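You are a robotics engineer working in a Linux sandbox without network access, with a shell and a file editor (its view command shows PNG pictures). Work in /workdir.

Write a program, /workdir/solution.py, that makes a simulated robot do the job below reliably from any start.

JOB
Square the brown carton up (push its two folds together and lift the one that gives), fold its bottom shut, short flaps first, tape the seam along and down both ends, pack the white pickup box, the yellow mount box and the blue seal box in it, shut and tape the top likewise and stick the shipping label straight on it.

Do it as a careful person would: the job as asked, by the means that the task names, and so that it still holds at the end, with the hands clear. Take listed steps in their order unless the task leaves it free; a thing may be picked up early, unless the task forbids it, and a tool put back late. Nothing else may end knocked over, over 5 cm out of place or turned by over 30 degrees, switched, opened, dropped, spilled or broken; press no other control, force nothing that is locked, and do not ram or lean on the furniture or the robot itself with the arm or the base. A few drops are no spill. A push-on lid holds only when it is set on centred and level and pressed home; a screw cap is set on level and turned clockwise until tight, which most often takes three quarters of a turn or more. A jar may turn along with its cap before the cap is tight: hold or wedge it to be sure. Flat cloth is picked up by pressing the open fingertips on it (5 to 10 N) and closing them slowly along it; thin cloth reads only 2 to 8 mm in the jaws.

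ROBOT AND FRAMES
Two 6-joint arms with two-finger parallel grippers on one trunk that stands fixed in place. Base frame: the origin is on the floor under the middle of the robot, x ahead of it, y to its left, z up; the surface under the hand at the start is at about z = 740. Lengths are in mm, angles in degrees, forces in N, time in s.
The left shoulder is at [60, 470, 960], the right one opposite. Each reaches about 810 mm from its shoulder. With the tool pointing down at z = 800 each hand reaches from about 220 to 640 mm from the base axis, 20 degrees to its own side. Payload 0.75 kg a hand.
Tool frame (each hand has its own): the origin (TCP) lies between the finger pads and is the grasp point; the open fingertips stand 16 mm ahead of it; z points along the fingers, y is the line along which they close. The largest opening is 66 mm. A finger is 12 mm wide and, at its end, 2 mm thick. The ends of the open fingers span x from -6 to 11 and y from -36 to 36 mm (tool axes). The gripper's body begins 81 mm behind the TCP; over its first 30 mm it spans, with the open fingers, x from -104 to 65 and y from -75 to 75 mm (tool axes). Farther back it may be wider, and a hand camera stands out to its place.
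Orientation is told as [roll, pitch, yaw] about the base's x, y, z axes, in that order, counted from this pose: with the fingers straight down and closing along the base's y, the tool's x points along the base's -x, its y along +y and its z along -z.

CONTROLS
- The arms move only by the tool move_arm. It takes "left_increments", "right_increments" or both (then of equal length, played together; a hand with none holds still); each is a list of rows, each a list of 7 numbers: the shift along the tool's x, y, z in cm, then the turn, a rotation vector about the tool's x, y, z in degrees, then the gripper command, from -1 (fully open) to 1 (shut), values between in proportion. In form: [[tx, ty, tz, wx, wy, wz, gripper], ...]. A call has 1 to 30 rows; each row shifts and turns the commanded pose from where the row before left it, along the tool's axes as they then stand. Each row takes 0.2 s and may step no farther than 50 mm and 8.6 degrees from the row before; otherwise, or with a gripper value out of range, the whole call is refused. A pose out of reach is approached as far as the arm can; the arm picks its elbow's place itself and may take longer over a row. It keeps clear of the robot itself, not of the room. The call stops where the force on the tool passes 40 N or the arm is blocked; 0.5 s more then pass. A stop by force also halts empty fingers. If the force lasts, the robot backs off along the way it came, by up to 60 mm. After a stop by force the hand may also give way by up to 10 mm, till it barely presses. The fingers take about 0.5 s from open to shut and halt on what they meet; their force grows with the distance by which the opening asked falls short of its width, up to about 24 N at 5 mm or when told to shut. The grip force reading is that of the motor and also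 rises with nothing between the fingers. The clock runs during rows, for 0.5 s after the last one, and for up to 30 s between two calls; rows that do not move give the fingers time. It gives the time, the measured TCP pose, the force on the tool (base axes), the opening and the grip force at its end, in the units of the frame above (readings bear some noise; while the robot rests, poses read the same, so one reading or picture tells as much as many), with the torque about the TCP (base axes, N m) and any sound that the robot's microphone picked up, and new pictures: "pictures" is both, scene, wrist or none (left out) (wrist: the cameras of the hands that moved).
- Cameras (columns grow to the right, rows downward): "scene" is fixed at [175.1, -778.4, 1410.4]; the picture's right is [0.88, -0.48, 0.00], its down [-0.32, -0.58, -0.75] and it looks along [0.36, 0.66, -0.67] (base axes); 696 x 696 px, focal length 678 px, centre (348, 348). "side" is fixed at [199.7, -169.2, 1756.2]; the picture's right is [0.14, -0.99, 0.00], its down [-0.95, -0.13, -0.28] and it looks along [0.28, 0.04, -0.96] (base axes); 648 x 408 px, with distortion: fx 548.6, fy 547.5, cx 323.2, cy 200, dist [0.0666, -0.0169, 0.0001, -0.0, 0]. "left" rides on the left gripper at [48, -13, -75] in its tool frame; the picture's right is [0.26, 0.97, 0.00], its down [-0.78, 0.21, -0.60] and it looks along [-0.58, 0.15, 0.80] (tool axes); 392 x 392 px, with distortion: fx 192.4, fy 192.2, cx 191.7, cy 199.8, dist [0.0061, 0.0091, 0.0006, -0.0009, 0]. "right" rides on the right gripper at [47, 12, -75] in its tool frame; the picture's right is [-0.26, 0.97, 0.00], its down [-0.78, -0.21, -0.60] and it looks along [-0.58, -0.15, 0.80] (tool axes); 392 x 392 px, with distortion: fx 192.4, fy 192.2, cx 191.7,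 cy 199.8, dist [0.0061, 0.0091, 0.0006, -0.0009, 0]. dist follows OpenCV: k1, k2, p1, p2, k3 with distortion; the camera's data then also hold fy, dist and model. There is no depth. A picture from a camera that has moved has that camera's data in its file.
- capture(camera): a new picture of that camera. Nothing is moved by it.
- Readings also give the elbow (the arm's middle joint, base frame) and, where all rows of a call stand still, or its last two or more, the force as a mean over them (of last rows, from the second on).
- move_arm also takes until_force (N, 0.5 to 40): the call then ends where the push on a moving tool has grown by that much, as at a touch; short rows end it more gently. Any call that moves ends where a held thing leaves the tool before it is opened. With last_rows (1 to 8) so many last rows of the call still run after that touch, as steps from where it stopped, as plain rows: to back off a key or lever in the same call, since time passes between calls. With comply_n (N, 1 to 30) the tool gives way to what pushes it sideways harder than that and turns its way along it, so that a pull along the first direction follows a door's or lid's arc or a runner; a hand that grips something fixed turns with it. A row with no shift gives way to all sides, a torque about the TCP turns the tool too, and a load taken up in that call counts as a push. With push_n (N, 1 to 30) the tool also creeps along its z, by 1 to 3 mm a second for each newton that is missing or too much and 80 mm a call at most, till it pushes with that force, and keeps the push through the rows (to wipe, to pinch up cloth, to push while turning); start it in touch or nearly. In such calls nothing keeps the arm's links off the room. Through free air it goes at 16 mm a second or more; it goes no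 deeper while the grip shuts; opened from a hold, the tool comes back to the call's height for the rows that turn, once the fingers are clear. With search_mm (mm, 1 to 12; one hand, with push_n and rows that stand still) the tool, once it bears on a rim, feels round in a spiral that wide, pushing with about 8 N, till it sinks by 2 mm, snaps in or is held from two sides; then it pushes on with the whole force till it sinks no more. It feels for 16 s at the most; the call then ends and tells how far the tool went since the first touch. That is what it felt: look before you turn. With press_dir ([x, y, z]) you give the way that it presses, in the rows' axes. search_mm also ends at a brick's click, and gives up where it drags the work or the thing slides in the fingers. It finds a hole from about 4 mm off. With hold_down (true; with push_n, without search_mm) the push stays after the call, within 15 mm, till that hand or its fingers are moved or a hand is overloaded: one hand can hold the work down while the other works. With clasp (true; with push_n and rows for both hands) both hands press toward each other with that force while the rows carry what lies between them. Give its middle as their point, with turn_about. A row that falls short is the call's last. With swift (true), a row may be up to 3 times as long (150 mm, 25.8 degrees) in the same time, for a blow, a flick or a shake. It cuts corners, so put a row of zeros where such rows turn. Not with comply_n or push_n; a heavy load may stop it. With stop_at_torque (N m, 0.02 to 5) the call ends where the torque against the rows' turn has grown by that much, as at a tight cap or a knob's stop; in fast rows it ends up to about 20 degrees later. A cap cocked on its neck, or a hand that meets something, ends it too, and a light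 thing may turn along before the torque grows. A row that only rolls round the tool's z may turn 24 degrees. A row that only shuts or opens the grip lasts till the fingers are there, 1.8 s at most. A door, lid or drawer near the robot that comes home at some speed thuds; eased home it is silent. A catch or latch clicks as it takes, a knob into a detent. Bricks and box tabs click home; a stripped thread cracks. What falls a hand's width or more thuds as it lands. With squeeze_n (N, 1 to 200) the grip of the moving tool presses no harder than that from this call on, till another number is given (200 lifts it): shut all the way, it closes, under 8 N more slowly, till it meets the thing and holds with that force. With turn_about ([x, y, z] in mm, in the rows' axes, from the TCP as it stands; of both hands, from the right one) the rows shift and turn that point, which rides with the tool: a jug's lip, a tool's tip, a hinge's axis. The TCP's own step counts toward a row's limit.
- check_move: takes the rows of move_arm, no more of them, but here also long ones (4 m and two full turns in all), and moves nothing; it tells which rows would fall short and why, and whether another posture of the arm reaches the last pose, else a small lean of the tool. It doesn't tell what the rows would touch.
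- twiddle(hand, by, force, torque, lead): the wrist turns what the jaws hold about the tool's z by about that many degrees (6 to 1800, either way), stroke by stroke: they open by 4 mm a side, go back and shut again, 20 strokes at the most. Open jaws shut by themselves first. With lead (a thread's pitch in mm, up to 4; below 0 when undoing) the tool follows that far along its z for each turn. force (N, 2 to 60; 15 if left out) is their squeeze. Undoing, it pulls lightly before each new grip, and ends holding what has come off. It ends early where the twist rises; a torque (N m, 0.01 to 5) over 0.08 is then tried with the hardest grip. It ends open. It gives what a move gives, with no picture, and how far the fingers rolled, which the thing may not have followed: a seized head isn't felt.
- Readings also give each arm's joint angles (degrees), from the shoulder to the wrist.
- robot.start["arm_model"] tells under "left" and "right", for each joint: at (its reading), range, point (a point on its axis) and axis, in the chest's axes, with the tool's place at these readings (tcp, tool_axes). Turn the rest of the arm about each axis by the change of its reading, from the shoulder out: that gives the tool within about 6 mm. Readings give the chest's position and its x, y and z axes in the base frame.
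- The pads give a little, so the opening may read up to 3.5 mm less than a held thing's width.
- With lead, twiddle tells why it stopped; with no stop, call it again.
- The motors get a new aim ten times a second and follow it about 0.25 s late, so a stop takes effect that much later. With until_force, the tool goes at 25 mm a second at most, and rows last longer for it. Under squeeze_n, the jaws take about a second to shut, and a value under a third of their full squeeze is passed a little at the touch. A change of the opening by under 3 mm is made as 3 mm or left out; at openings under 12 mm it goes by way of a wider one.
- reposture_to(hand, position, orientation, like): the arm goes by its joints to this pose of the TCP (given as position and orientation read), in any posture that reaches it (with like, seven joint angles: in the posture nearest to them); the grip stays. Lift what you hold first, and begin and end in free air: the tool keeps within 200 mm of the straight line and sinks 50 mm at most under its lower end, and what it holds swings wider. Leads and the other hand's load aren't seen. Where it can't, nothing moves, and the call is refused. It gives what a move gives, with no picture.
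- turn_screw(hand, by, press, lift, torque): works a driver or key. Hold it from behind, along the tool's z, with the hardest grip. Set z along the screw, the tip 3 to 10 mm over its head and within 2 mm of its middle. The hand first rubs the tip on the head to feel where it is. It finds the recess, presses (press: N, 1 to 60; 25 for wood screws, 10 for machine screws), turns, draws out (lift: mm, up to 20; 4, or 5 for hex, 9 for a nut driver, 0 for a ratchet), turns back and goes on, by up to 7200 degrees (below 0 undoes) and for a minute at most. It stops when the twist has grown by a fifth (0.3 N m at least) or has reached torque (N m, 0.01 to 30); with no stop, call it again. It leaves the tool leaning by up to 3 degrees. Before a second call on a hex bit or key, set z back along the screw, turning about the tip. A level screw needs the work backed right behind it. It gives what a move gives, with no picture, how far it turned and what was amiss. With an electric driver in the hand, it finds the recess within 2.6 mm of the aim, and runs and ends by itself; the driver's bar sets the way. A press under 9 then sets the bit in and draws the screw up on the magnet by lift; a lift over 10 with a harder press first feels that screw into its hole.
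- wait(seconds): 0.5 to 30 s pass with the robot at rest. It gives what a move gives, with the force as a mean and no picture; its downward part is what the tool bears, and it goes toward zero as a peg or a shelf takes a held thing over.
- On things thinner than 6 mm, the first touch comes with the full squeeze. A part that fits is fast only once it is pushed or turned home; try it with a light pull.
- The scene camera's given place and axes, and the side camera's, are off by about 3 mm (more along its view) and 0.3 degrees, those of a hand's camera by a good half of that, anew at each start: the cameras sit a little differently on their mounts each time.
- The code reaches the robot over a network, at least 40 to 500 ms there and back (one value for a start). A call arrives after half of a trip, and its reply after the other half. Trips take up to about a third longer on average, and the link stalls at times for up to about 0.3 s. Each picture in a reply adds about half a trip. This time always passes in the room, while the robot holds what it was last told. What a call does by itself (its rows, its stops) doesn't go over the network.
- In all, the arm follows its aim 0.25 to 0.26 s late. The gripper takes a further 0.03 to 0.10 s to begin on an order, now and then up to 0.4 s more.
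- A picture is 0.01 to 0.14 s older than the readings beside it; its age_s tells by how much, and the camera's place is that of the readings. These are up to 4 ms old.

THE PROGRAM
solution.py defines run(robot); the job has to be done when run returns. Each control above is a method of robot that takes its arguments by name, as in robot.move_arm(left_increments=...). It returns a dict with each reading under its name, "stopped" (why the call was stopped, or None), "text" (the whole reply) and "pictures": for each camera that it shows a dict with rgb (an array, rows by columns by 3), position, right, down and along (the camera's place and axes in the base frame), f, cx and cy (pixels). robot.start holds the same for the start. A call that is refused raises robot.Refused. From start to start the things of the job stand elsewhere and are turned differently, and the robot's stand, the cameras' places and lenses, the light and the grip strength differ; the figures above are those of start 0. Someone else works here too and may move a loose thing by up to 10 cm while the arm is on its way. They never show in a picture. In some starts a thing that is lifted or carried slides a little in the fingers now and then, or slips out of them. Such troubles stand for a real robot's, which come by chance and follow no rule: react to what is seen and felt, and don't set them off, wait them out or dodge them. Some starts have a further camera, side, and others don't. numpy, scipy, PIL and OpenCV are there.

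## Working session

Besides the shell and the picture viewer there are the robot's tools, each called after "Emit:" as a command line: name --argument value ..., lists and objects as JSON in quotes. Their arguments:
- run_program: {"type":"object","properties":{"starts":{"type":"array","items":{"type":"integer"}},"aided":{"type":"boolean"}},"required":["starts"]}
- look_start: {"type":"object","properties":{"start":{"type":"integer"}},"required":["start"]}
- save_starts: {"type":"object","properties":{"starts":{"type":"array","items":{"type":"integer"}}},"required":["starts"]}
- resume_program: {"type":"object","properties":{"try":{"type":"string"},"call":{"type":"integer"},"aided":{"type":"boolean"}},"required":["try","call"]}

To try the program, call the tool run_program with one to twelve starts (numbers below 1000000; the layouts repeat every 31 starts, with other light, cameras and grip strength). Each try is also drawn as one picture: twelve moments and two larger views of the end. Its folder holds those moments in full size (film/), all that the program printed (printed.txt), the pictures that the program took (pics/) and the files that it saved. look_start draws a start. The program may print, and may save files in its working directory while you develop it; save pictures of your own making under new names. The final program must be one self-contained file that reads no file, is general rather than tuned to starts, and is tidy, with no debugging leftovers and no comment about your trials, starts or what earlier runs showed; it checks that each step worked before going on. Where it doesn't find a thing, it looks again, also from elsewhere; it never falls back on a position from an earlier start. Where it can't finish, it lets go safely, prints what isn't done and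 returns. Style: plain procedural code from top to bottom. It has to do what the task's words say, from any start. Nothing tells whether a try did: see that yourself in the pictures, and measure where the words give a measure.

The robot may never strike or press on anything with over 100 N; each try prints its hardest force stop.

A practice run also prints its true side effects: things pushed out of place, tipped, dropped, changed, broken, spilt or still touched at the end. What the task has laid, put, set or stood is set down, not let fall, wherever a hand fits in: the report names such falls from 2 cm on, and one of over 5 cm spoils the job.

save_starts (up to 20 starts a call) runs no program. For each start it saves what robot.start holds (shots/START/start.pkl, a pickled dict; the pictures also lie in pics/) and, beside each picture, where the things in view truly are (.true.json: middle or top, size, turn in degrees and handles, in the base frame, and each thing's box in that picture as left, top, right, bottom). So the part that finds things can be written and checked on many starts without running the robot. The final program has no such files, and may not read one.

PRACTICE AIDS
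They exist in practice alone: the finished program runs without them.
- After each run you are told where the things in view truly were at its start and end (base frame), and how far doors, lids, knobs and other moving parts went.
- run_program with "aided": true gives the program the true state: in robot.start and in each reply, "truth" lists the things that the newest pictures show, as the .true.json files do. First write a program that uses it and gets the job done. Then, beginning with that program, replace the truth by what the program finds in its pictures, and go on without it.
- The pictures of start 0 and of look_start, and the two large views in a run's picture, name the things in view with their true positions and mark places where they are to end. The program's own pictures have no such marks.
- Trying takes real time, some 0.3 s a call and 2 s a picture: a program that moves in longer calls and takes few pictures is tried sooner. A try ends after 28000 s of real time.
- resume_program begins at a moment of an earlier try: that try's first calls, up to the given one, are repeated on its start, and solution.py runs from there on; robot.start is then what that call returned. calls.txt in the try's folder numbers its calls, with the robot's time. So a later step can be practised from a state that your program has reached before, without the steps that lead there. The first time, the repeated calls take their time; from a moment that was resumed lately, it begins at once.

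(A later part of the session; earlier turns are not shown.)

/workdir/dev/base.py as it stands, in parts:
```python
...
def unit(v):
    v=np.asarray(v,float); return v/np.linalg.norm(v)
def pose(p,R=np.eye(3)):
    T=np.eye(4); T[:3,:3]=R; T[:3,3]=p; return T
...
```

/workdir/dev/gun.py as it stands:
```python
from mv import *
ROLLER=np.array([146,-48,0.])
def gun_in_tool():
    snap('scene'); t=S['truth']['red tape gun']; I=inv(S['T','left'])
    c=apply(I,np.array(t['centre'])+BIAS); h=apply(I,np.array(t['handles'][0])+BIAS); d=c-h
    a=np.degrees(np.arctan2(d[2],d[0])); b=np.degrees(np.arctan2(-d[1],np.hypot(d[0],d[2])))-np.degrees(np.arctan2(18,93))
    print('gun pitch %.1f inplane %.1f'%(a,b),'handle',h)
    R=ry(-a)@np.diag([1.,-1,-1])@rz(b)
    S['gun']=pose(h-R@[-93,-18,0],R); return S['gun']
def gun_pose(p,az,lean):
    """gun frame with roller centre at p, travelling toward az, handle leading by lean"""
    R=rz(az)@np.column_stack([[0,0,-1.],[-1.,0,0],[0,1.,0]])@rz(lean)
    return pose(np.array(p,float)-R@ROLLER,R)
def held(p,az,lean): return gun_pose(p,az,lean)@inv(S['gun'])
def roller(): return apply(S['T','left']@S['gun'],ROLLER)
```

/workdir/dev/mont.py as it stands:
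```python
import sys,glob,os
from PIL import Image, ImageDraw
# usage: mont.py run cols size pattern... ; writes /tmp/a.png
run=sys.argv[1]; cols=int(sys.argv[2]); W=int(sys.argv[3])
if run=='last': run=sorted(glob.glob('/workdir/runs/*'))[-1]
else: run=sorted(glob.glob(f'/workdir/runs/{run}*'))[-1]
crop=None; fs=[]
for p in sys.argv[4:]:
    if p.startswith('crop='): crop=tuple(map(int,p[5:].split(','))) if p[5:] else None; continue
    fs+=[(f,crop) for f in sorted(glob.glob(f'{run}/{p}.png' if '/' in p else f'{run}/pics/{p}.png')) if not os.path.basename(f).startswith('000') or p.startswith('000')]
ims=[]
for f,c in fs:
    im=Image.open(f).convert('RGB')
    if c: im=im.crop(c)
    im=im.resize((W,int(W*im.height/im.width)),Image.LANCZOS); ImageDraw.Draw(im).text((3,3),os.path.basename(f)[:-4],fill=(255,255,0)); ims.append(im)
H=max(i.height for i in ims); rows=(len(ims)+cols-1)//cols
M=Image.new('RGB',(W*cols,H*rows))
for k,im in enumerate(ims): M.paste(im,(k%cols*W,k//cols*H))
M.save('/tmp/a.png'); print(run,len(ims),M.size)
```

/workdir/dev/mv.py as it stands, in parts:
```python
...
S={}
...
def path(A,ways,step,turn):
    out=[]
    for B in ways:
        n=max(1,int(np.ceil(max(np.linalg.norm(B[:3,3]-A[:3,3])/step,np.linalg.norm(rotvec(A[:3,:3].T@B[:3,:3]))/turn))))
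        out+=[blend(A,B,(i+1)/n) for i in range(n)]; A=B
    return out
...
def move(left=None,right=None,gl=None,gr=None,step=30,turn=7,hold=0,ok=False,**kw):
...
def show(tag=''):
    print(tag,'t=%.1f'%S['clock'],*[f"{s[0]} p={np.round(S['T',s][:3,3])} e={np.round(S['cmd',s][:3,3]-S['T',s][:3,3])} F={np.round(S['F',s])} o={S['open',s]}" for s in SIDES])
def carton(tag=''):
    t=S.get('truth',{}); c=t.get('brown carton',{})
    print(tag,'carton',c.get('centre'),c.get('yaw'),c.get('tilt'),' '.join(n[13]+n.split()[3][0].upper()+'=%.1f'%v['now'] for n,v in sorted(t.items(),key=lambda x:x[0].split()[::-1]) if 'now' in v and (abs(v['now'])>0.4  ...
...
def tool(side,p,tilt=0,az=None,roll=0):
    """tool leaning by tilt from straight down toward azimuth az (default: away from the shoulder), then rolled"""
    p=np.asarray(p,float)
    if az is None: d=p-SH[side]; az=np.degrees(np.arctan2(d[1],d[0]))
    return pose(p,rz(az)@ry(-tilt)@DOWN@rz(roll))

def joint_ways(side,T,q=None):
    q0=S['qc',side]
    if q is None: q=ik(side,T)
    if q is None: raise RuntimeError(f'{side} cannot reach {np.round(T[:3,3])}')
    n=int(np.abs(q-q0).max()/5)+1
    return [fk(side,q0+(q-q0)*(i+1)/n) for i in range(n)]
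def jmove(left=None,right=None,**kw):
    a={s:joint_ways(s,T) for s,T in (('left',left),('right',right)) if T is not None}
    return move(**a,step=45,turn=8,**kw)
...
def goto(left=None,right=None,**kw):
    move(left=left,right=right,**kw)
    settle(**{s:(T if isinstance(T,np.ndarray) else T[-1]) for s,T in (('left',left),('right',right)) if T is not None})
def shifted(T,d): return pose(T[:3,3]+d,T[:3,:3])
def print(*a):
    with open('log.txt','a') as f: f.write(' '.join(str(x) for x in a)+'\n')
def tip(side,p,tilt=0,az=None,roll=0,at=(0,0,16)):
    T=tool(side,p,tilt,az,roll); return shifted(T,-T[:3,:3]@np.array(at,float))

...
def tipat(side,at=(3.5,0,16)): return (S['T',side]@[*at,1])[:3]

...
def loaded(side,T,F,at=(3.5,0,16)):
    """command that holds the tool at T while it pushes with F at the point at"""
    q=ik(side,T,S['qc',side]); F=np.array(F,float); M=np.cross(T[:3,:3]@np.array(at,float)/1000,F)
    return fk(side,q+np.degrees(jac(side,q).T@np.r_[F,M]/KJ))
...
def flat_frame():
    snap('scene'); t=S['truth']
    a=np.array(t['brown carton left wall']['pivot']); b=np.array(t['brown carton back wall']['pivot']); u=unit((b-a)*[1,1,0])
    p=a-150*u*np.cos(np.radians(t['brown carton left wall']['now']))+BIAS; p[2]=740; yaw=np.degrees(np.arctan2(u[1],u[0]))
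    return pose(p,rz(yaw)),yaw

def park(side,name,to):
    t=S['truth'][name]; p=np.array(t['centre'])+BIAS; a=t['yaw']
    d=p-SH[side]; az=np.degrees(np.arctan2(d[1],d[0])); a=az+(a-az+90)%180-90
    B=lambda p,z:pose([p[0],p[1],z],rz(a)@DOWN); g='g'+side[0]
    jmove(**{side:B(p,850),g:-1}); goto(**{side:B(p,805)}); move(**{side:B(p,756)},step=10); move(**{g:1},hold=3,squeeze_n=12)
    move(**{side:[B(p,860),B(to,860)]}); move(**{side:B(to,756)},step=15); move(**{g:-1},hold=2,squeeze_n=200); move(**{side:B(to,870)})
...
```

View /tmp/a.png

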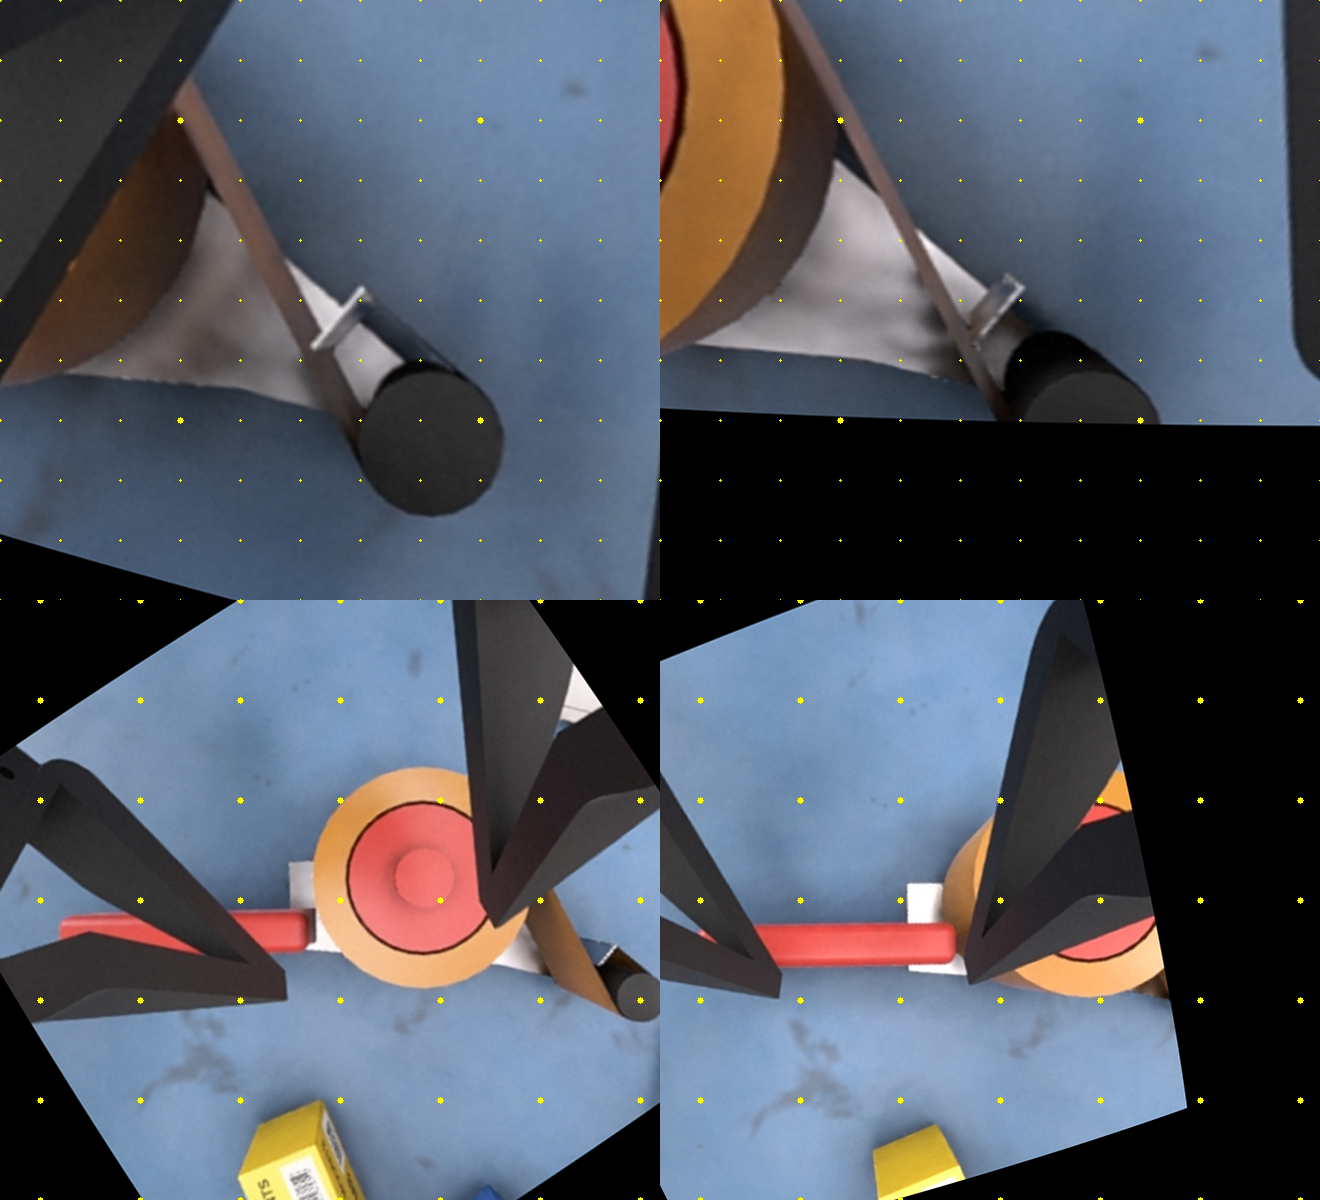

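```bash
cd /workdir
ls runs/026*/pics | grep png | tr '\n' ' '; python dev/mont.py 026 2 600 crop=100,120,260,280 '038_right' '045_right' crop=250,200,500,450 '039_scene' '049_scene'
```

```text
023_left.png 024_scene.png 026_scene.png 030_right.png 038_right.png 039_scene.png 041_right.png 043_right.png 045_right.png 046_scene.png 048_right.png 049_scene.png /workdir/runs/026_start10 4 (1200, 1200)
```

View /tmp/a.png

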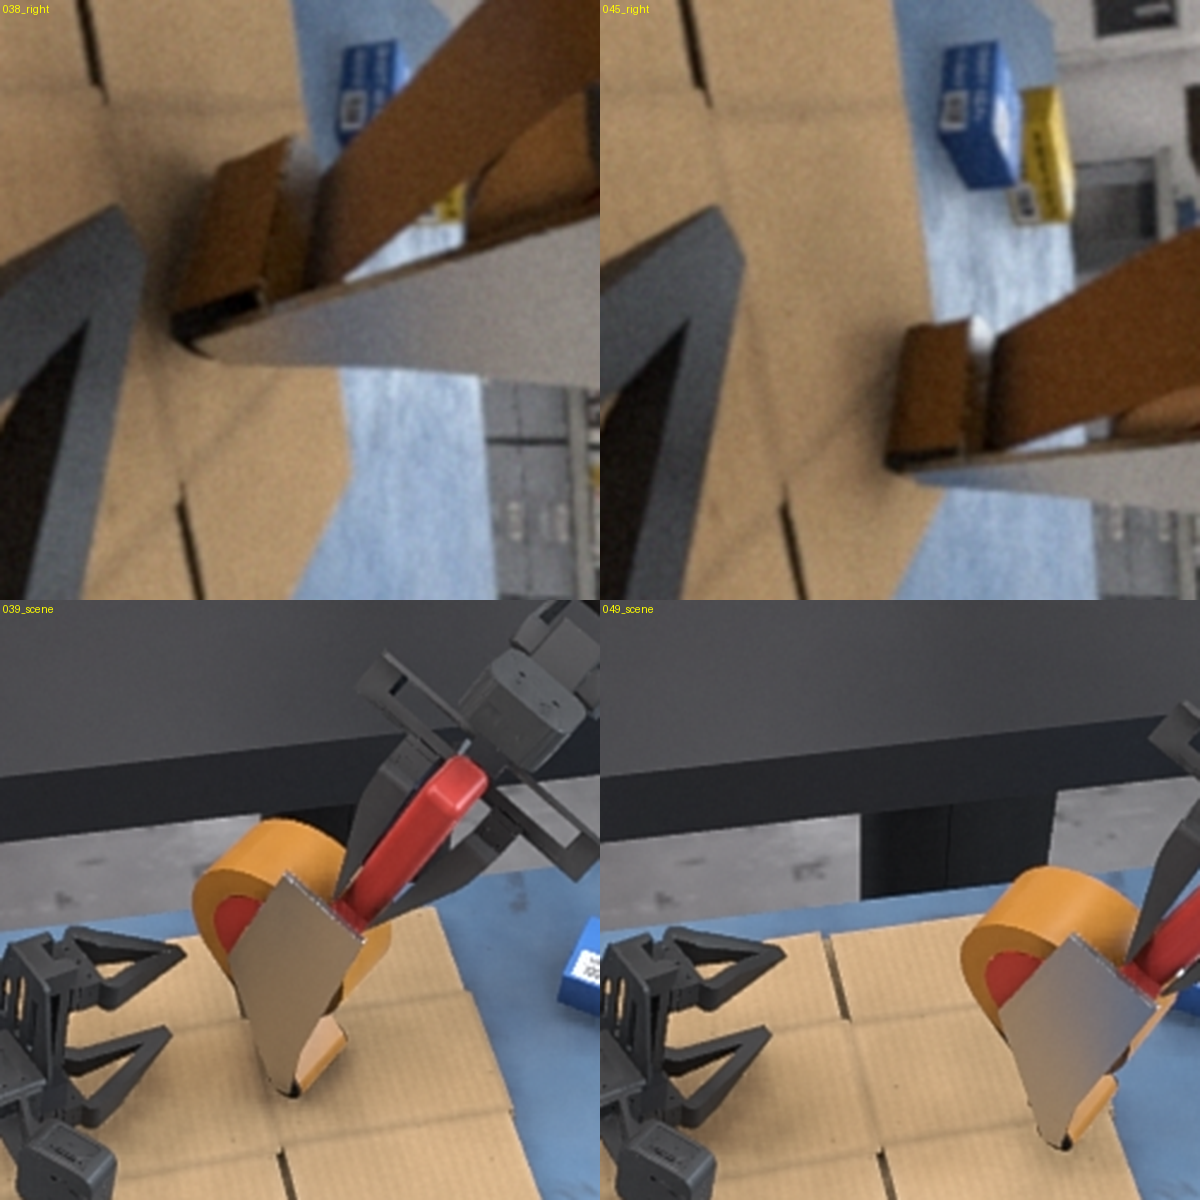

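```bash
cd /workdir; sed -i 's/^ROLLER=.*/ROLLER=np.array([141.5,-50.5,0.])/' dev/gun.py; cat > solution.py <<'EOF'
import sys; sys.path.insert(0,'/workdir/dev')
from gun import *
S['resume']='024'
@guard
def run(robot):
    gun_in_tool(); jmove(right=tool('right',(300,-450,1000)))
    t=unit([1,1,0])
    for p,L,dz in [((370,-100,762),45,-30),((400,-60,762),-35,-25),((400,-90,762),10,-40)]:
        p=np.array(p,float)
        move(left=joint_ways("left",held(p+[0,0,90],45,L)),step=20,turn=5); gun_in_tool(); move(left=held(p+[0,0,30],45,L))
        move(left=held(p+[0,0,dz],45,L),step=6,hold=7); show(f'L {L} {roller()}'); gun_in_tool()
        T=S['cmd','left']
        r=move(left=shifted(T,t*60),step=5); show(f'drawn {roller()}'); print(r['text'][-300:]); gun_in_tool()
        move(left=shifted(T,t*65+[0,0,80-dz]),step=8); show(f'up {roller()}'); gun_in_tool(); carton()
EOF
```

```text
(no output)
```

Emit:
resume_program --try "024_start10" --call 17 --aided true

```text
start 10: the program ran to its end; ended at 46 s after 11 calls; force stops 0; side effects: pack gun is still touched; picture: runs/028_start10/film.png
truly, at the start (base frame, mm): white pickup box middle [309.0, -508.0, 757.0], turned -71.0 degrees; brown carton inside top [344.0, -109.0, 818.0], turned -87.0 degrees; yellow mount box middle [366.0, 218.0, 760.0], turned 34.0 degrees; blue seal box middle [341.0, 96.0, 755.0], turned -35.0 degrees; shipping label middle [568.0, -398.0, 815.0], turned -95.0 degrees; brown carton left bottom flap middle [302.0, -76.0, 748.0], turned to 0.0 degrees (shut 90.0, open 0.0); brown carton left wall middle [387.0, -72.0, 748.0], turned to 2.0 degrees (shut 90.0, open 0.0); brown carton front bottom flap middle [300.0, -111.0, 742.0], turned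 to 0.0 degrees (shut 90.0, open 0.0); brown carton left top flap middle [471.0, -67.0, 748.0], turned to 0.0 degrees (shut 90.0, open 0.0); brown carton front top flap middle [477.0, -102.0, 742.0], turned to 0.0 degrees (shut 90.0, open 0.0); brown carton back wall middle [396.0, -256.0, 751.0], turned to 178.0 degrees (shut 90.0, open 0.0); brown carton back bottom flap middle [307.0, -261.0, 751.0], turned to 0.0 degrees (shut 90.0, open 0.0); brown carton back top flap middle [484.0, -252.0, 751.0], turned to 0.0 degrees (shut 90.0, open 0.0); label feeder middle [594.0, -400.0, 777.0], turned -95.0 degrees; red tape gun middle [549.0, 230.0, 769.0], turned -78.0 degrees
truly, at the end (base frame, mm): white pickup box middle [309.0, -508.0, 757.0], turned -71.0 degrees; brown carton inside top [344.0, -109.0, 818.0], turned -87.0 degrees; yellow mount box middle [366.0, 218.0, 760.0], turned 34.0 degrees; blue seal box middle [341.0, 96.0, 755.0], turned -35.0 degrees; shipping label middle [568.0, -398.0, 815.0], turned -95.0 degrees; red tape gun middle [461.0, -10.0, 947.0], turned -135.0 degrees; brown carton left top flap middle [471.0, -67.0, 748.0], turned to 0.0 degrees (shut 90.0, open 0.0); brown carton front top flap middle [477.0, -102.0, 742.0], turned to 0.0 degrees (shut 90.0, open 0.0); brown carton left wall middle [387.0, -72.0, 748.0], turned to 2.0 degrees (shut 90.0, open 0.0); brown carton right bottom flap middle [313.0, -296.0, 744.0], turned to -0.0 degrees (shut 90.0, open 0.0); leaflet middle [771.0, -66.0, 873.0], turned -93.0 degrees; brown carton back bottom flap middle [307.0, -261.0, 751.0], turned to 0.0 degrees (shut 90.0, open 0.0); brown carton right wall middle [398.0, -292.0, 744.0], turned to 2.0 degrees (shut 90.0, open 0.0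); brown carton left bottom flap middle [302.0, -76.0, 748.0], turned to 0.0 degrees (shut 90.0, open 0.0); brown carton back wall middle [396.0, -256.0, 751.0], turned to 178.0 degrees (shut 90.0, open 0.0); brown carton front bottom flap middle [300.0, -111.0, 742.0], turned to 0.0 degrees (shut 90.0, open 0.0)
truly, parts that move: brown carton left bottom flap turns from 90 (shut) to 0 (open) degrees: 0 at the start, 0 to 0 on the way, 0 at the end; brown carton left wall turns from 90 (shut) to 0 (open) degrees: 2 at the start, 2 to 2 on the way, 2 at the end; brown carton front bottom flap turns from 90 (shut) to 0 (open) degrees: 0 at the start, 0 to 0 on the way, 0 at the end; brown carton left top flap turns from 90 (shut) to 0 (open) degrees: 0 at the start, 0 to 0 on the way, 0 at the end; brown carton front top flap turns from 90 (shut) to 0 (open) degrees: 0 at the start, 0 to 0 on the way, 0 at the end; brown carton back wall turns from 90 (shut) to 0 (open) degrees: 178 at the start, 178 to 178 on the way, 178 at the end; brown carton back bottom flap turns from 90 (shut) to 0 (open) degrees: 0 at the start, 0 to 0 on the way, 0 at the end; brown carton back top flap turns from 90 (shut) to 0 (open) degrees: 0 at the start, 0 to 0 on the way, 0 at the end
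```

```bash
cd /workdir; dev/l | cut -c1-130 | grep -v '^right\|^left\|^chest'; python dev/mont.py last 4 340 crop=220,150,520,450 '0*_scene' 
```

```text
/workdir/runs/028_start10
gun pitch 40.6 inplane -0.3 handle [-21.    1.5 -33.6]
gun pitch 39.7 inplane -0.2 handle [-22.4   0.2 -34. ]
L 45 [ 371.7 -113.3  757.4] t=39.8 l p=[467. -28. 910.] e=[ -7.   1. -16.] F=[-1.  1.  8.] o=21.7 r p=[ 301. -449. 1000.] e=[-1. -
gun pitch 38.6 inplane 2.4 handle [-22.5   2.1 -33.2]
drawn [395.2 -72.9 754.8] t=42.9 l p=[499.  12. 903.] e=[ 4.  4. -9.] F=[-8.  5.  6.] o=22.5 r p=[ 301. -449. 1000.] e=[-1. -1. -0
: 65.9
gun pitch 39.3 inplane 5.7 handle [-21.6   4.5 -32.9]
up [397.4 -55.4 824. ] t=46.3 l p=[504.  21. 974.] e=[ 2. -2. 29.] F=[  3.  -3. -12.] o=21.6 r p=[ 301. -449. 1000.] e=[-1. -1.  0
gun pitch 41.8 inplane 0.6 handle [-20.    1.9 -34. ]
 carton None None None lW=2.0 back [396.0, -256.0, 751.0]
ERROR [('run', 10), ('joint_ways', 90)] RuntimeError('left cannot reach [ 309. -168.  994.]')
/workdir/runs/028_start10 5 (1360, 680)
```

View /tmp/a.png

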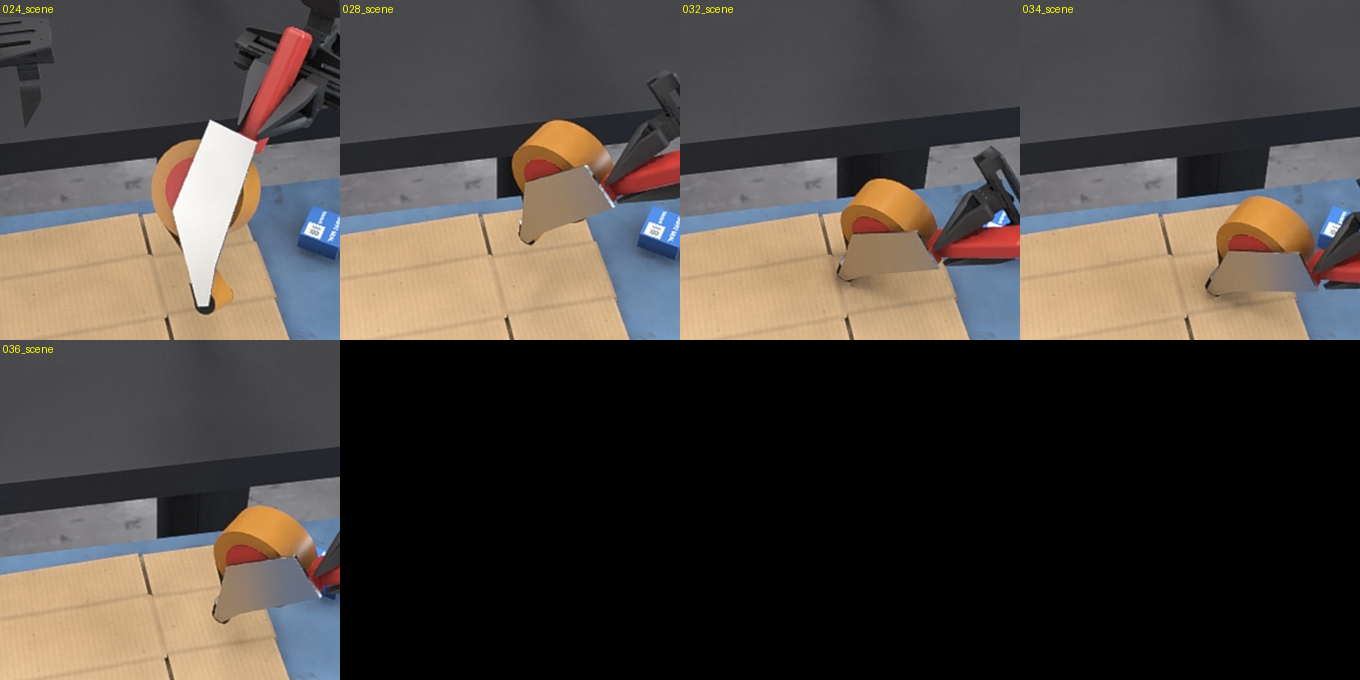

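```bash
cd /workdir; cat > solution.py <<'EOF'
import sys; sys.path.insert(0,'/workdir/dev')
from gun import *
S['resume']='024'
@guard
def run(robot):
    gun_in_tool(); jmove(right=tool('right',(300,-450,1000)))
    for p,az,L,dz,d in [((345,-74,762),3.4,25,-30,90),((420,-70,762),3.4,25,-30,-60),((480,110,752),60,25,-30,50),((440,-30,762),45,-36,-30,20)]:
        p=np.array(p,float); t=rz(az)[:,0]
        move(left=joint_ways("left",held(p+[0,0,90],az,L)),step=20,turn=5); gun_in_tool(); move(left=held(p+[0,0,30],az,L))
        move(left=held(p+[0,0,dz],az,L),step=6,hold=7); show(f'L {L} {roller()}'); gun_in_tool()
        T=S['cmd','left']
        r=move(left=shifted(T,t*d),step=5); show(f'drawn {roller()}')
        move(left=shifted(T,t*d+[0,0,80-dz]),step=8); show(f'up {roller()}'); gun_in_tool(); carton()
EOF
python - <<'EOF'
import sys; sys.path.insert(0,'/workdir/dev')
import builtins
from gun import *
S['gun']=pose([0,0,0],ry(-40)@np.diag([1.,-1,-1])); S['gun'][:3,3]=np.array([-21,1,-33])-S['gun'][:3,:3]@[-93,-18,0]
for p,az,L,dz,d in [((345,-74,762),3.4,25,-30,90),((420,-70,762),3.4,25,-30,-60),((480,110,752),60,25,-30,50),((440,-30,762),45,-36,-30,20),((470,-10,762),30,-36,-30,20)]:
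  for h in (0,90):
    T=held(np.array(p)+[0,0,h],az,L); builtins.print(p,L,T[:3,3],ik('left',T))
EOF
```

```text
(345, -74, 762) 25 [398.6 -82.6 954.9] [ 46.   45.8  54.7  54.7  59.7 -49.6]
(345, -74, 762) 25 [ 398.6  -82.6 1044.9] [ 46.   44.6  39.7  48.7  69.8 -35.5]
(420, -70, 762) 25 [473.6 -78.6 954.9] None
(420, -70, 762) 25 [ 473.6  -78.6 1044.9] None
(480, 110, 752) 25 [516.7 150.  944.9] [ 29.2  18.4 104.8  76.2  16.9 -56.4]
(480, 110, 752) 25 [ 516.7  150.  1034.9] [ 29.2  11.1  96.6  41.2  25.4 -19.2]
(440, -30, 762) -36 [ 347.2 -139.5  901.8] [ 77.2  54.6  50.7 -62.2  55.4  43.9]
(440, -30, 762) -36 [ 347.2 -139.5  991.8] [ 77.2  50.2  41.8 -55.3  62.4  30.6]
(470, -10, 762) -36 [352.  -91.7 901.8] [ 72.2  38.2  82.5 -78.7  32.8  55.6]
(470, -10, 762) -36 [352.  -91.7 991.8] [ 72.2  30.7  77.1 -61.3  37.3  34.4]
```

```bash
cd /workdir; sed -i 's/for p,az,L,dz,d in .*/for p,az,L,dz,d in [((470,-10,762),30,-36,-30,20),((480,110,752),50,25,-30,50),((380,-40,762),30,10,-30,-50),((310,-74,762),10,15,-30,70)]:/' solution.py
```

```text
(no output)
```

Emit:
resume_program --try "024_start10" --call 17 --aided true

```text
start 10: the program ran to its end; ended at 92 s after 34 calls; force stops 0; side effects: pack gun is still touched; picture: runs/029_start10/film.png
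truly, at the start (base frame, mm): white pickup box middle [309.0, -508.0, 757.0], turned -71.0 degrees; brown carton inside top [344.0, -109.0, 818.0], turned -87.0 degrees; yellow mount box middle [366.0, 218.0, 760.0], turned 34.0 degrees; blue seal box middle [341.0, 96.0, 755.0], turned -35.0 degrees; shipping label middle [568.0, -398.0, 815.0], turned -95.0 degrees; brown carton left bottom flap middle [302.0, -76.0, 748.0], turned to 0.0 degrees (shut 90.0, open 0.0); brown carton left wall middle [387.0, -72.0, 748.0], turned to 2.0 degrees (shut 90.0, open 0.0); brown carton front bottom flap middle [300.0, -111.0, 742.0], turned to 0.0 degrees (shut 90.0, open 0.0); brown carton left top flap middle [471.0, -67.0, 748.0], turned to 0.0 degrees (shut 90.0, open 0.0); brown carton front top flap middle [477.0, -102.0, 742.0], turned to 0.0 degrees (shut 90.0, open 0.0); brown carton back wall middle [396.0, -256.0, 751.0], turned to 178.0 degrees (shut 90.0, open 0.0); brown carton back bottom flap middle [307.0, -261.0, 751.0], turned to 0.0 degrees (shut 90.0, open 0.0); brown carton back top flap middle [484.0, -252.0, 751.0], turned to 0.0 degrees (shut 90.0, open 0.0); label feeder middle [594.0, -400.0, 777.0], turned -95.0 degrees; red tape gun middle [549.0, 230.0, 769.0], turned -78.0 degrees
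truly, at the end (base frame, mm): white pickup box middle [309.0, -508.0, 757.0], turned -71.0 degrees; brown carton inside top [344.0, -109.0, 818.0], turned -87.0 degrees; yellow mount box middle [366.0, 218.0, 760.0], turned 34.0 degrees; blue seal box middle [341.0, 96.0, 755.0], turned -35.0 degrees; shipping label middle [568.0, -398.0, 815.0], turned -95.0 degrees; red tape gun middle [368.0, -48.0, 977.0], turned 129.0 degrees; brown carton left wall middle [387.0, -72.0, 748.0], turned to 2.0 degrees (shut 90.0, open 0.0); brown carton left top flap middle [471.0, -67.0, 748.0], turned to 0.2 degrees (shut 90.0, open 0.0); brown carton front top flap middle [477.0, -102.0, 742.0], turned to 0.0 degrees (shut 90.0, open 0.0); brown carton left bottom flap middle [302.0, -76.0, 748.0], turned to 0.3 degrees (shut 90.0, open 0.0); brown carton front bottom flap middle [300.0, -111.0, 742.0], turned to 0.0 degrees (shut 90.0, open 0.0); brown carton right bottom flap middle [313.0, -296.0, 744.0], turned to -0.0 degrees (shut 90.0, open 0.0); brown carton back bottom flap middle [307.0, -261.0, 751.0], turned to 0.0 degrees (shut 90.0, open 0.0); brown carton back wall middle [396.0, -256.0, 751.0], turned to 178.0 degrees (shut 90.0, open 0.0); brown carton right wall middle [398.0, -292.0, 744.0], turned to 2.0 degrees (shut 90.0, open 0.0); brown carton back top flap middle [484.0, -252.0, 751.0], turned to 0.0 degrees (shut 90.0, open 0.0)
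truly, parts that move: brown carton left bottom flap turns from 90 (shut) to 0 (open) degrees: 0 at the start, 0 to 0.4 on the way, 0.3 at the end; brown carton left wall turns from 90 (shut) to 0 (open) degrees: 2 at the start, 2 to 2 on the way, 2 at the end; brown carton front bottom flap turns from 90 (shut) to 0 (open) degrees: 0 at the start, 0 to 0 on the way, 0 at the end; brown carton left top flap turns from 90 (shut) to 0 (open) degrees: 0 at the start, 0 to 0.4 on the way, 0.2 at the end; brown carton front top flap turns from 90 (shut) to 0 (open) degrees: 0 at the start, 0 to 0 on the way, 0 at the end; brown carton back wall turns from 90 (shut) to 0 (open) degrees: 178 at the start, 178 to 178 on the way, 178 at the end; brown carton back bottom flap turns from 90 (shut) to 0 (open) degrees: 0 at the start, 0 to 0 on the way, 0 at the end; brown carton back top flap turns from 90 (shut) to 0 (open) degrees: 0 at the start, 0 to 0 on the way, 0 at the end
```

```bash
cd /workdir; dev/l | cut -c1-110 | grep -v '^right\|^left\|^chest\|carton'; python dev/mont.py last 4 340 crop=250,200,600,500 '0*_scene' 
```

```text
/workdir/runs/029_start10
gun pitch 40.6 inplane -0.3 handle [-21.    1.5 -33.6]
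gun pitch 40.6 inplane -0.8 handle [-19.1   2.1 -34.4]
L -36 [482.4 -16.7 758.6] t=40.8 l p=[356. -99. 891.] e=[ -4.   5. -20.] F=[-3.  3. 10.] o=21.6 r p=[ 301. -44
gun pitch 39.7 inplane -1.6 handle [-20.2   1.7 -34.5]
drawn [493.7 -12.1 761.5] t=42.5 l p=[366. -96. 891.] e=[  3.  12. -20.] F=[ 1. -8.  9.] o=21.6 r p=[ 301. -44
up [481.3  12.5 817.6] t=46.1 l p=[368. -82. 954.] e=[ 1. -3. 28.] F=[  3.  -7. -10.] o=21.6 r p=[ 300. -449. 
gun pitch 39.8 inplane -1.1 handle [-19.8   2.1 -34.2]
gun pitch 39.6 inplane -1.3 handle [-24.6   1.7 -33. ]
L 25 [485.3  92.6 748.4] t=56.5 l p=[526. 141. 936.] e=[ -7.   1. -23.] F=[ 3. -0. 12.] o=21.6 r p=[ 300. -449
gun pitch 36.2 inplane 1.1 handle [-27.    2.8 -30.9]
drawn [488.8 122.8 745.3] t=59.2 l p=[550. 172. 927.] e=[  2.   9. -14.] F=[-8.  1.  7.] o=22.7 r p=[ 300. -44
up [490.8 154.2 811.5] t=62.6 l p=[551. 182. 998.] e=[ 1. -1. 25.] F=[  3.  -2. -12.] o=21.6 r p=[ 300. -449. 
gun pitch 40.8 inplane 1.4 handle [-22.8   4.6 -31.9]
gun pitch 41.1 inplane 0.7 handle [-19.2   2.9 -34.6]
L 10 [388.9 -56.9 761.3] t=71.6 l p=[390. -57. 962.] e=[ -3.   5. -30.] F=[ 2. -2. 15.] o=21.6 r p=[ 300. -449
gun pitch 37.9 inplane -0.3 handle [-21.7   1.5 -33.6]
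drawn [368.7 -58.4 759.5] t=74.6 l p=[358. -77. 958.] e=[-14.  -0. -26.] F=[ 6. -1. 12.] o=22.1 r p=[ 300. -44
up [331.9 -42.1 818.5] t=78.0 l p=[ 345.  -74. 1016.] e=[-2. -3. 27.] F=[  4.  -4. -11.] o=22.0 r p=[ 300. -44
gun pitch 39.6 inplane -4.7 handle [-20.   -1.9 -34.7]
gun pitch 39.8 inplane -4.8 handle [-19.8  -2.9 -36.4]
L 15 [320.1 -88.3 761.8] t=85.2 l p=[338. -89. 960.] e=[ -7.   3. -30.] F=[ 3. -3. 16.] o=21.8 r p=[ 300. -449
gun pitch 34.4 inplane -3.6 handle [-24.2  -1.7 -33.7]
drawn [360.  -60.7 754.8] t=88.7 l p=[397. -81. 949.] e=[  4.   7. -19.] F=[-7.  7.  8.] o=22.0 r p=[ 300. -44
up [371.5 -39.3 817.2] t=92.0 l p=[ 401.  -74. 1011.] e=[-1.  1. 29.] F=[  4.  -4. -10.] o=21.7 r p=[ 300. -44
gun pitch 12.8 inplane -2.4 handle [-36.9  -1.9 -19.1]
/workdir/runs/029_start10 13 (1360, 1164)
```

View /tmp/a.png

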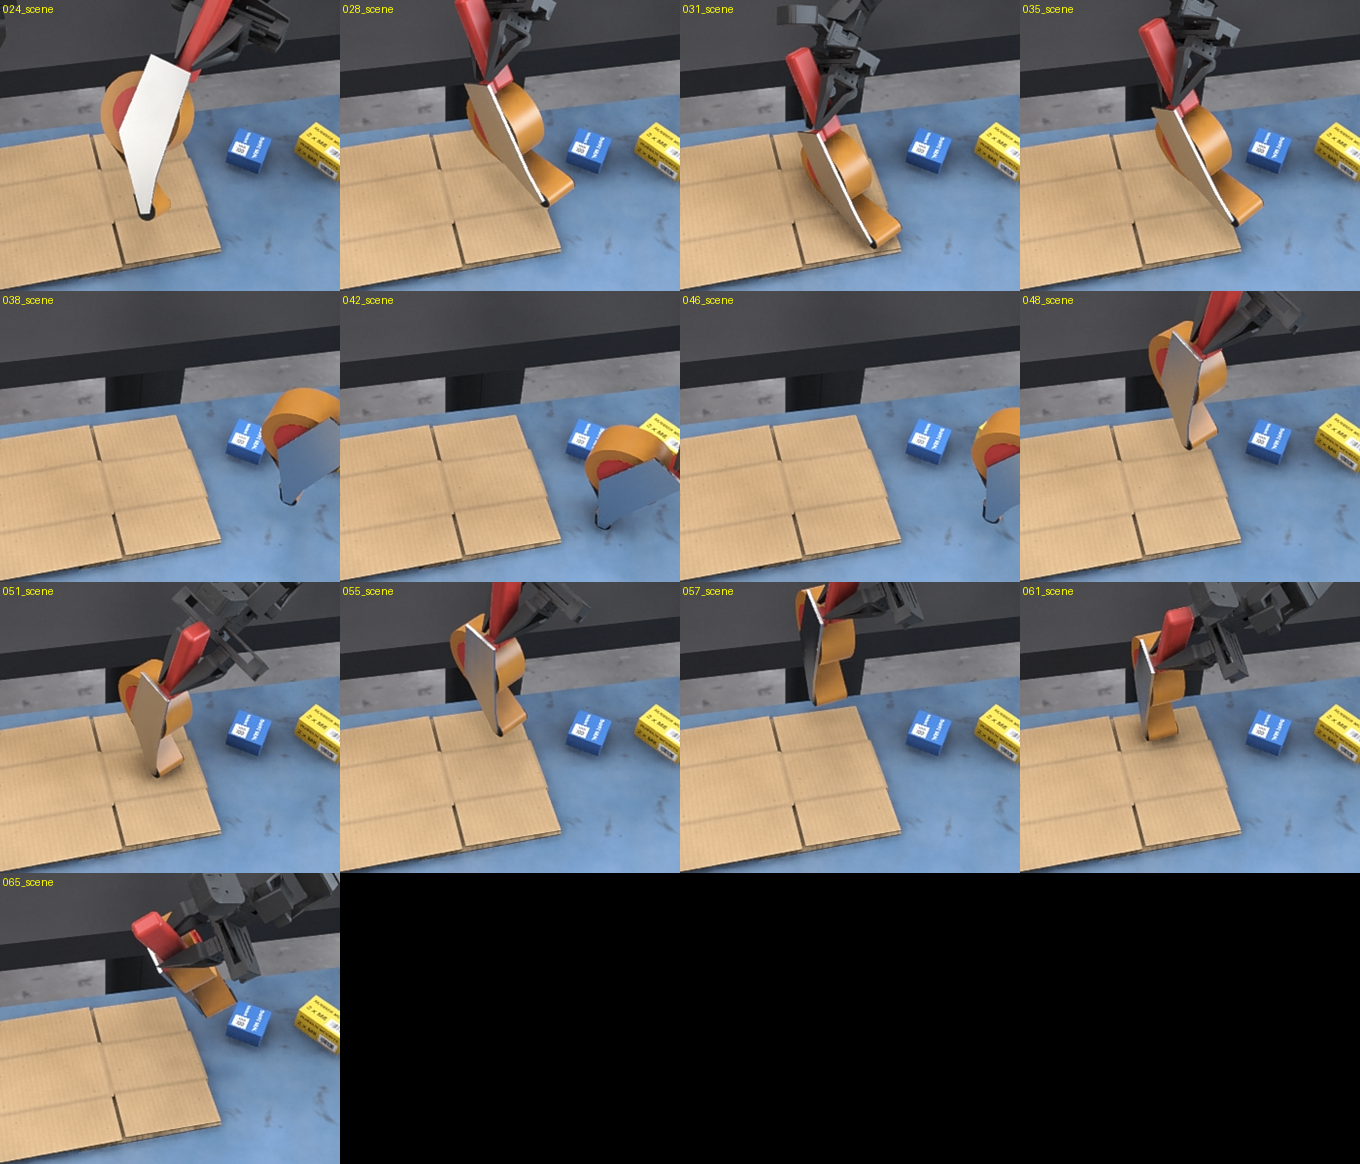

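```bash
cd /workdir
for n in 018 019 020; do echo "== $n"; cat runs/${n}_*/solution.py | tail -n +3; cut -c1-150 runs/${n}_*/log.txt | tail -14; done
```

```text
== 018
@guard
def run(robot):
    for cfg in [((25,0,(9.5,0,16),11),(25,0,(9.5,0,16),11)),((50,90,(3.5,-2,16),3),(46,0,(9.5,0,16),8.5)),((22,90,(3.5,-2,16),4),(22,90,(3.5,-2,16),4))]:
        C,yaw=flat_frame(); W=lambda u,v,z:(C@[u,v,z,1])[:3]; U=C[:3,0]
        (tl,rl,al,dl),(tr,rr,ar,dr)=cfg; print('CFG',cfg)
        L=lambda u,z:tip('left',W(u-dl,0,z),tl,yaw,rl,at=al)
        R=lambda u,z:tip('right',W(u+dr,0,z),tr,yaw+180,rr,at=ar)
        loc=lambda s,a:np.round((inv(C)@[*tipat(s,a),1])[:3],1)
        jmove(left=L(-15,90),right=R(385,90),gl=1,gr=1)
        goto(left=L(-8,12),right=R(380,12))
        move(left=L(-6,-3),right=R(378,-3),step=4); print('down',loc('left',al),loc('right',ar))
        for F in (4,10,16,22,27,31,35):
            r=move(left=loaded('left',L(0,-2),U*F),right=loaded('right',R(370,0),-U*F),step=6,pictures='scene',ok=True)
            print(F,loc('left',al),loc('right',ar),S['F','left'].round(),S['F','right'].round()); carton()
            if r['stopped'] or S['truth'].get('brown carton left wall',{}).get('now',0)>6: break
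        if S['truth'].get('brown carton left wall',{}).get('now',0)>6: break
        move(left=L(-10,5),right=R(380,5),step=10); move(left=L(-15,90),right=R(385,90))
 carton None None None lW=2.0 back [395.0, -174.0, 751.0]
CFG ((22, 90, (3.5, -2, 16), 4), (22, 90, (3.5, -2, 16), 4))
down [-10.3  -0.2  -0.5] [ 3.843e+02 -2.200e+00 -3.000e-01]
4 [ 1.4 -3.2  1.1] [375.2  -2.8   1. ] [-8.  9.  3.] [-7. -6.  5.]
 carton None None None lW=2.0 back [394.0, -177.0, 751.0]
10 [-0.3 -1.3  0.9] [373.   -2.4   0.9] [-5. 14.  2.] [-11. -11.   4.]
 carton None None None lW=2.0 back [395.0, -175.0, 751.0]
16 [-0.3 -1.6  0.8] [372.5  -1.5   1. ] [ 2. 15.  2.] [ -3. -15.   3.]
 carton None None None lW=2.0 back [396.0, -174.0, 751.0]
22 [ 0.2 -1.4  0.5] [372.8  -1.6   0.8] [-1. 24.  2.] [ -9. -22.   1.]
 carton None None None lW=2.0 back [396.0, -174.0, 751.0]
STOP stopped in row 3 (left hand): the arm was blocked; the commanded pose is now the measured one
27 [-1.4 -1.1  0.9] [372.5  -1.4   1. ] [-6.  6.  2.] [3. 0. 0.]
 carton None None None lW=2.0 back [396.0, -174.0, 751.0]
== 019
S['resume']='017'
np.set_printoptions(suppress=True)
@guard
def run(robot):
        C,yaw=flat_frame(); W=lambda u,v,z:(C@[u,v,z,1])[:3]; U=C[:3,0]
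        (tl,rl,al,dl),(tr,rr,ar,dr)=((50,90,(3.5,-2,16),3),(25,90,(3.5,-2,16),4))
        L=lambda u,z:tip('left',W(u-dl,0,z),tl,yaw,rl,at=al)
        R=lambda u,z:tip('right',W(u+dr,0,z),tr,yaw+180,rr,at=ar)
        loc=lambda s,a:np.round((inv(C)@[*tipat(s,a),1])[:3],1)
        move(left=shifted(S['cmd','left'],[0,0,60]),right=shifted(S['cmd','right'],15*U+[0,0,60]))
        jmove(left=L(-15,90),right=R(385,90),gl=1,gr=1)
        goto(left=L(-8,12),right=R(380,12))
        move(left=L(-6,-3),right=R(378,-1),step=4); print('down',loc('left',al),loc('right',ar))
        for F in (4,10,16,20):
            r=move(left=loaded('left',L(0,-3),U*F),right=loaded('right',R(370,1),-U*F),step=6,pictures='scene',ok=True)
            print(F,loc('left',al),loc('right',ar),S['F','left'].round(),S['F','right'].round()); carton()
        for a,F in ((8,20),(12,18),(20,12),(30,7),(45,4),(60,3),(75,2),(90,2),(100,2)):
            r=move(left=loaded('left',L(0,-3),U*F),right=loaded('right',R(220+150*np.cos(np.radians(a)),150*np.sin(np.radians(a))-4),-U*F),step=6,pictures='scene',ok=True)
            print(a,loc('left',al),loc('right',ar),S['F','left'].round(),S['F','right'].round()); carton()
STOP stopped in row 1 (left hand): the force on the tool passed its limit at 40 N (the readings are from after the 
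halt t=52.4 l p=[386. -12. 782.] e=[0. 0. 0.] F=[-2.  2.  4.] o=0.0 r p=[ 409. -416.  767.] e=[0. 0. 0.] F=[2. 0. 0.] o=0.0
== 020
S['resume']='017'
np.set_printoptions(suppress=True)
@guard
def run(robot):
        C,yaw=flat_frame(); W=lambda u,v,z:(C@[u,v,z,1])[:3]; U=C[:3,0]
        (tl,rl,al,dl),(tr,rr,ar,dr)=((50,90,(3.5,-2,16),3),(25,90,(3.5,-2,16),4))
        L=lambda u,z:tip('left',W(u-dl,0,z),tl,yaw,rl,at=al)
        R=lambda u,z:tip('right',W(u+dr,0,z),tr,yaw+180,rr,at=ar)
        loc=lambda s,a:np.round((inv(C)@[*tipat(s,a),1])[:3],1)
        move(left=shifted(S['cmd','left'],[0,0,60]),right=shifted(S['cmd','right'],15*U+[0,0,60]))
        B=lambda p,z,a:pose([p[0]-2,p[1]+3,z],rz(a)@DOWN)
        jmove(left=B((341,96),840,-35),gl=-1); goto(left=B((341,96),800,-35)); move(left=B((341,96),756,-35),step=10); move(gl=1,hold=3,squeeze_n=12); show('box')
        move(left=[B((341,96),840,-35),B((290,330),840,-35)]); move(left=B((290,330),756,-35),step=15); move(gl=-1,hold=2,squeeze_n=200); move(left=B((290,330),860,-35))
        jmove(left=L(-15,90),right=R(385,90),gl=1,gr=1)
        goto(left=L(-8,12),right=R(380,12))
        move(left=L(-6,-3),right=R(378,-1),step=4); print('down',loc('left',al),loc('right',ar))
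        for F in (4,10,16,20):
            r=move(left=loaded('left',L(0,-3),U*F),right=loaded('right',R(370,1),-U*F),step=6,pictures='scene',ok=True)
            print(F,loc('left',al),loc('right',ar),S['F','left'].round(),S['F','right'].round()); carton()
        for a,F in ((8,20),(12,18),(20,12),(30,7),(45,4),(60,3),(75,2),(90,2),(100,2)):
            r=move(left=loaded('left',L(0,-3),U*F),right=loaded('right',R(220+150*np.cos(np.radians(a)),150*np.sin(np.radians(a))-4),-U*F),step=6,pictures='scene',ok=True)
            print(a,loc('left',al),loc('right',ar),S['F','left'].round(),S['F','right'].round()); carton()
box t=48.3 l p=[340.  96. 762.] e=[-1.  3. -6.] F=[ 1. -0.  4.] o=54.7 r p=[ 407. -399.  833.] e=[ 0. -2.  5.] F=[ 3. -0. -6.] o=65.9
STOP stopped in row 3 (right hand): the held thing left the tool; the commanded pose is now the measured one
halt t=66.8 l p=[378.  -9. 753.] e=[0. 0. 0.] F=[ 0. -0. -2.] o=0.0 r p=[ 407. -414.  757.] e=[0. 0. 0.] F=[ 1. -1. -1.] o=0.0
```

```bash
cd /workdir; cat > solution.py <<'EOF'
import sys; sys.path.insert(0,'/workdir/dev')
from mv import *
@guard
def run(robot):
    park('left','blue seal box',(290,330))
    jmove(left=tool('left',(330,150,950)),right=tool('right',(330,-420,950)))
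    for cfg in [((50,90,(3.5,-2,16),3),(46,0,(9.5,0,16),8.5)),((50,90,(3.5,-2,16),3),(50,90,(3.5,-2,16),3))]:
        C,yaw=flat_frame(); W=lambda u,v,z:(C@[u,v,z,1])[:3]; U=C[:3,0]
        (tl,rl,al,dl),(tr,rr,ar,dr)=cfg; print('CFG',cfg)
        L=lambda u,z:tip('left',W(u-dl,0,z),tl,yaw,rl,at=al)
        R=lambda u,z:tip('right',W(u+dr,0,z),tr,yaw+180,rr,at=ar)
        loc=lambda s,a:np.round((inv(C)@[*tipat(s,a),1])[:3],1)
        jmove(left=L(-15,90),right=R(385,90),gl=1,gr=1)
        goto(left=L(-8,12),right=R(380,12))
        move(left=L(-6,-3),right=R(378,-3),step=4); print('down',loc('left',al),loc('right',ar))
        for F,z in ((4,0),(12,0),(21,0),(21,10),(21,18),(21,26),(21,36)):
            r=move(left=loaded('left',L(0,-2),U*F),right=loaded('right',R(370,z),-U*F),step=6,pictures='scene',ok=True)
            print(F,z,loc('left',al),loc('right',ar),S['F','left'].round(),S['F','right'].round()); carton()
            if r['stopped'] or S['truth'].get('brown carton left wall',{}).get('now',0)>6: break
        if S['truth'].get('brown carton left wall',{}).get('now',0)>6: break
        move(left=L(-10,5),right=R(380,5),step=10); move(left=L(-15,90),right=R(385,90))
        break
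EOF
python dev/dry.py 10
```

```text
DRY ok 42 s
```

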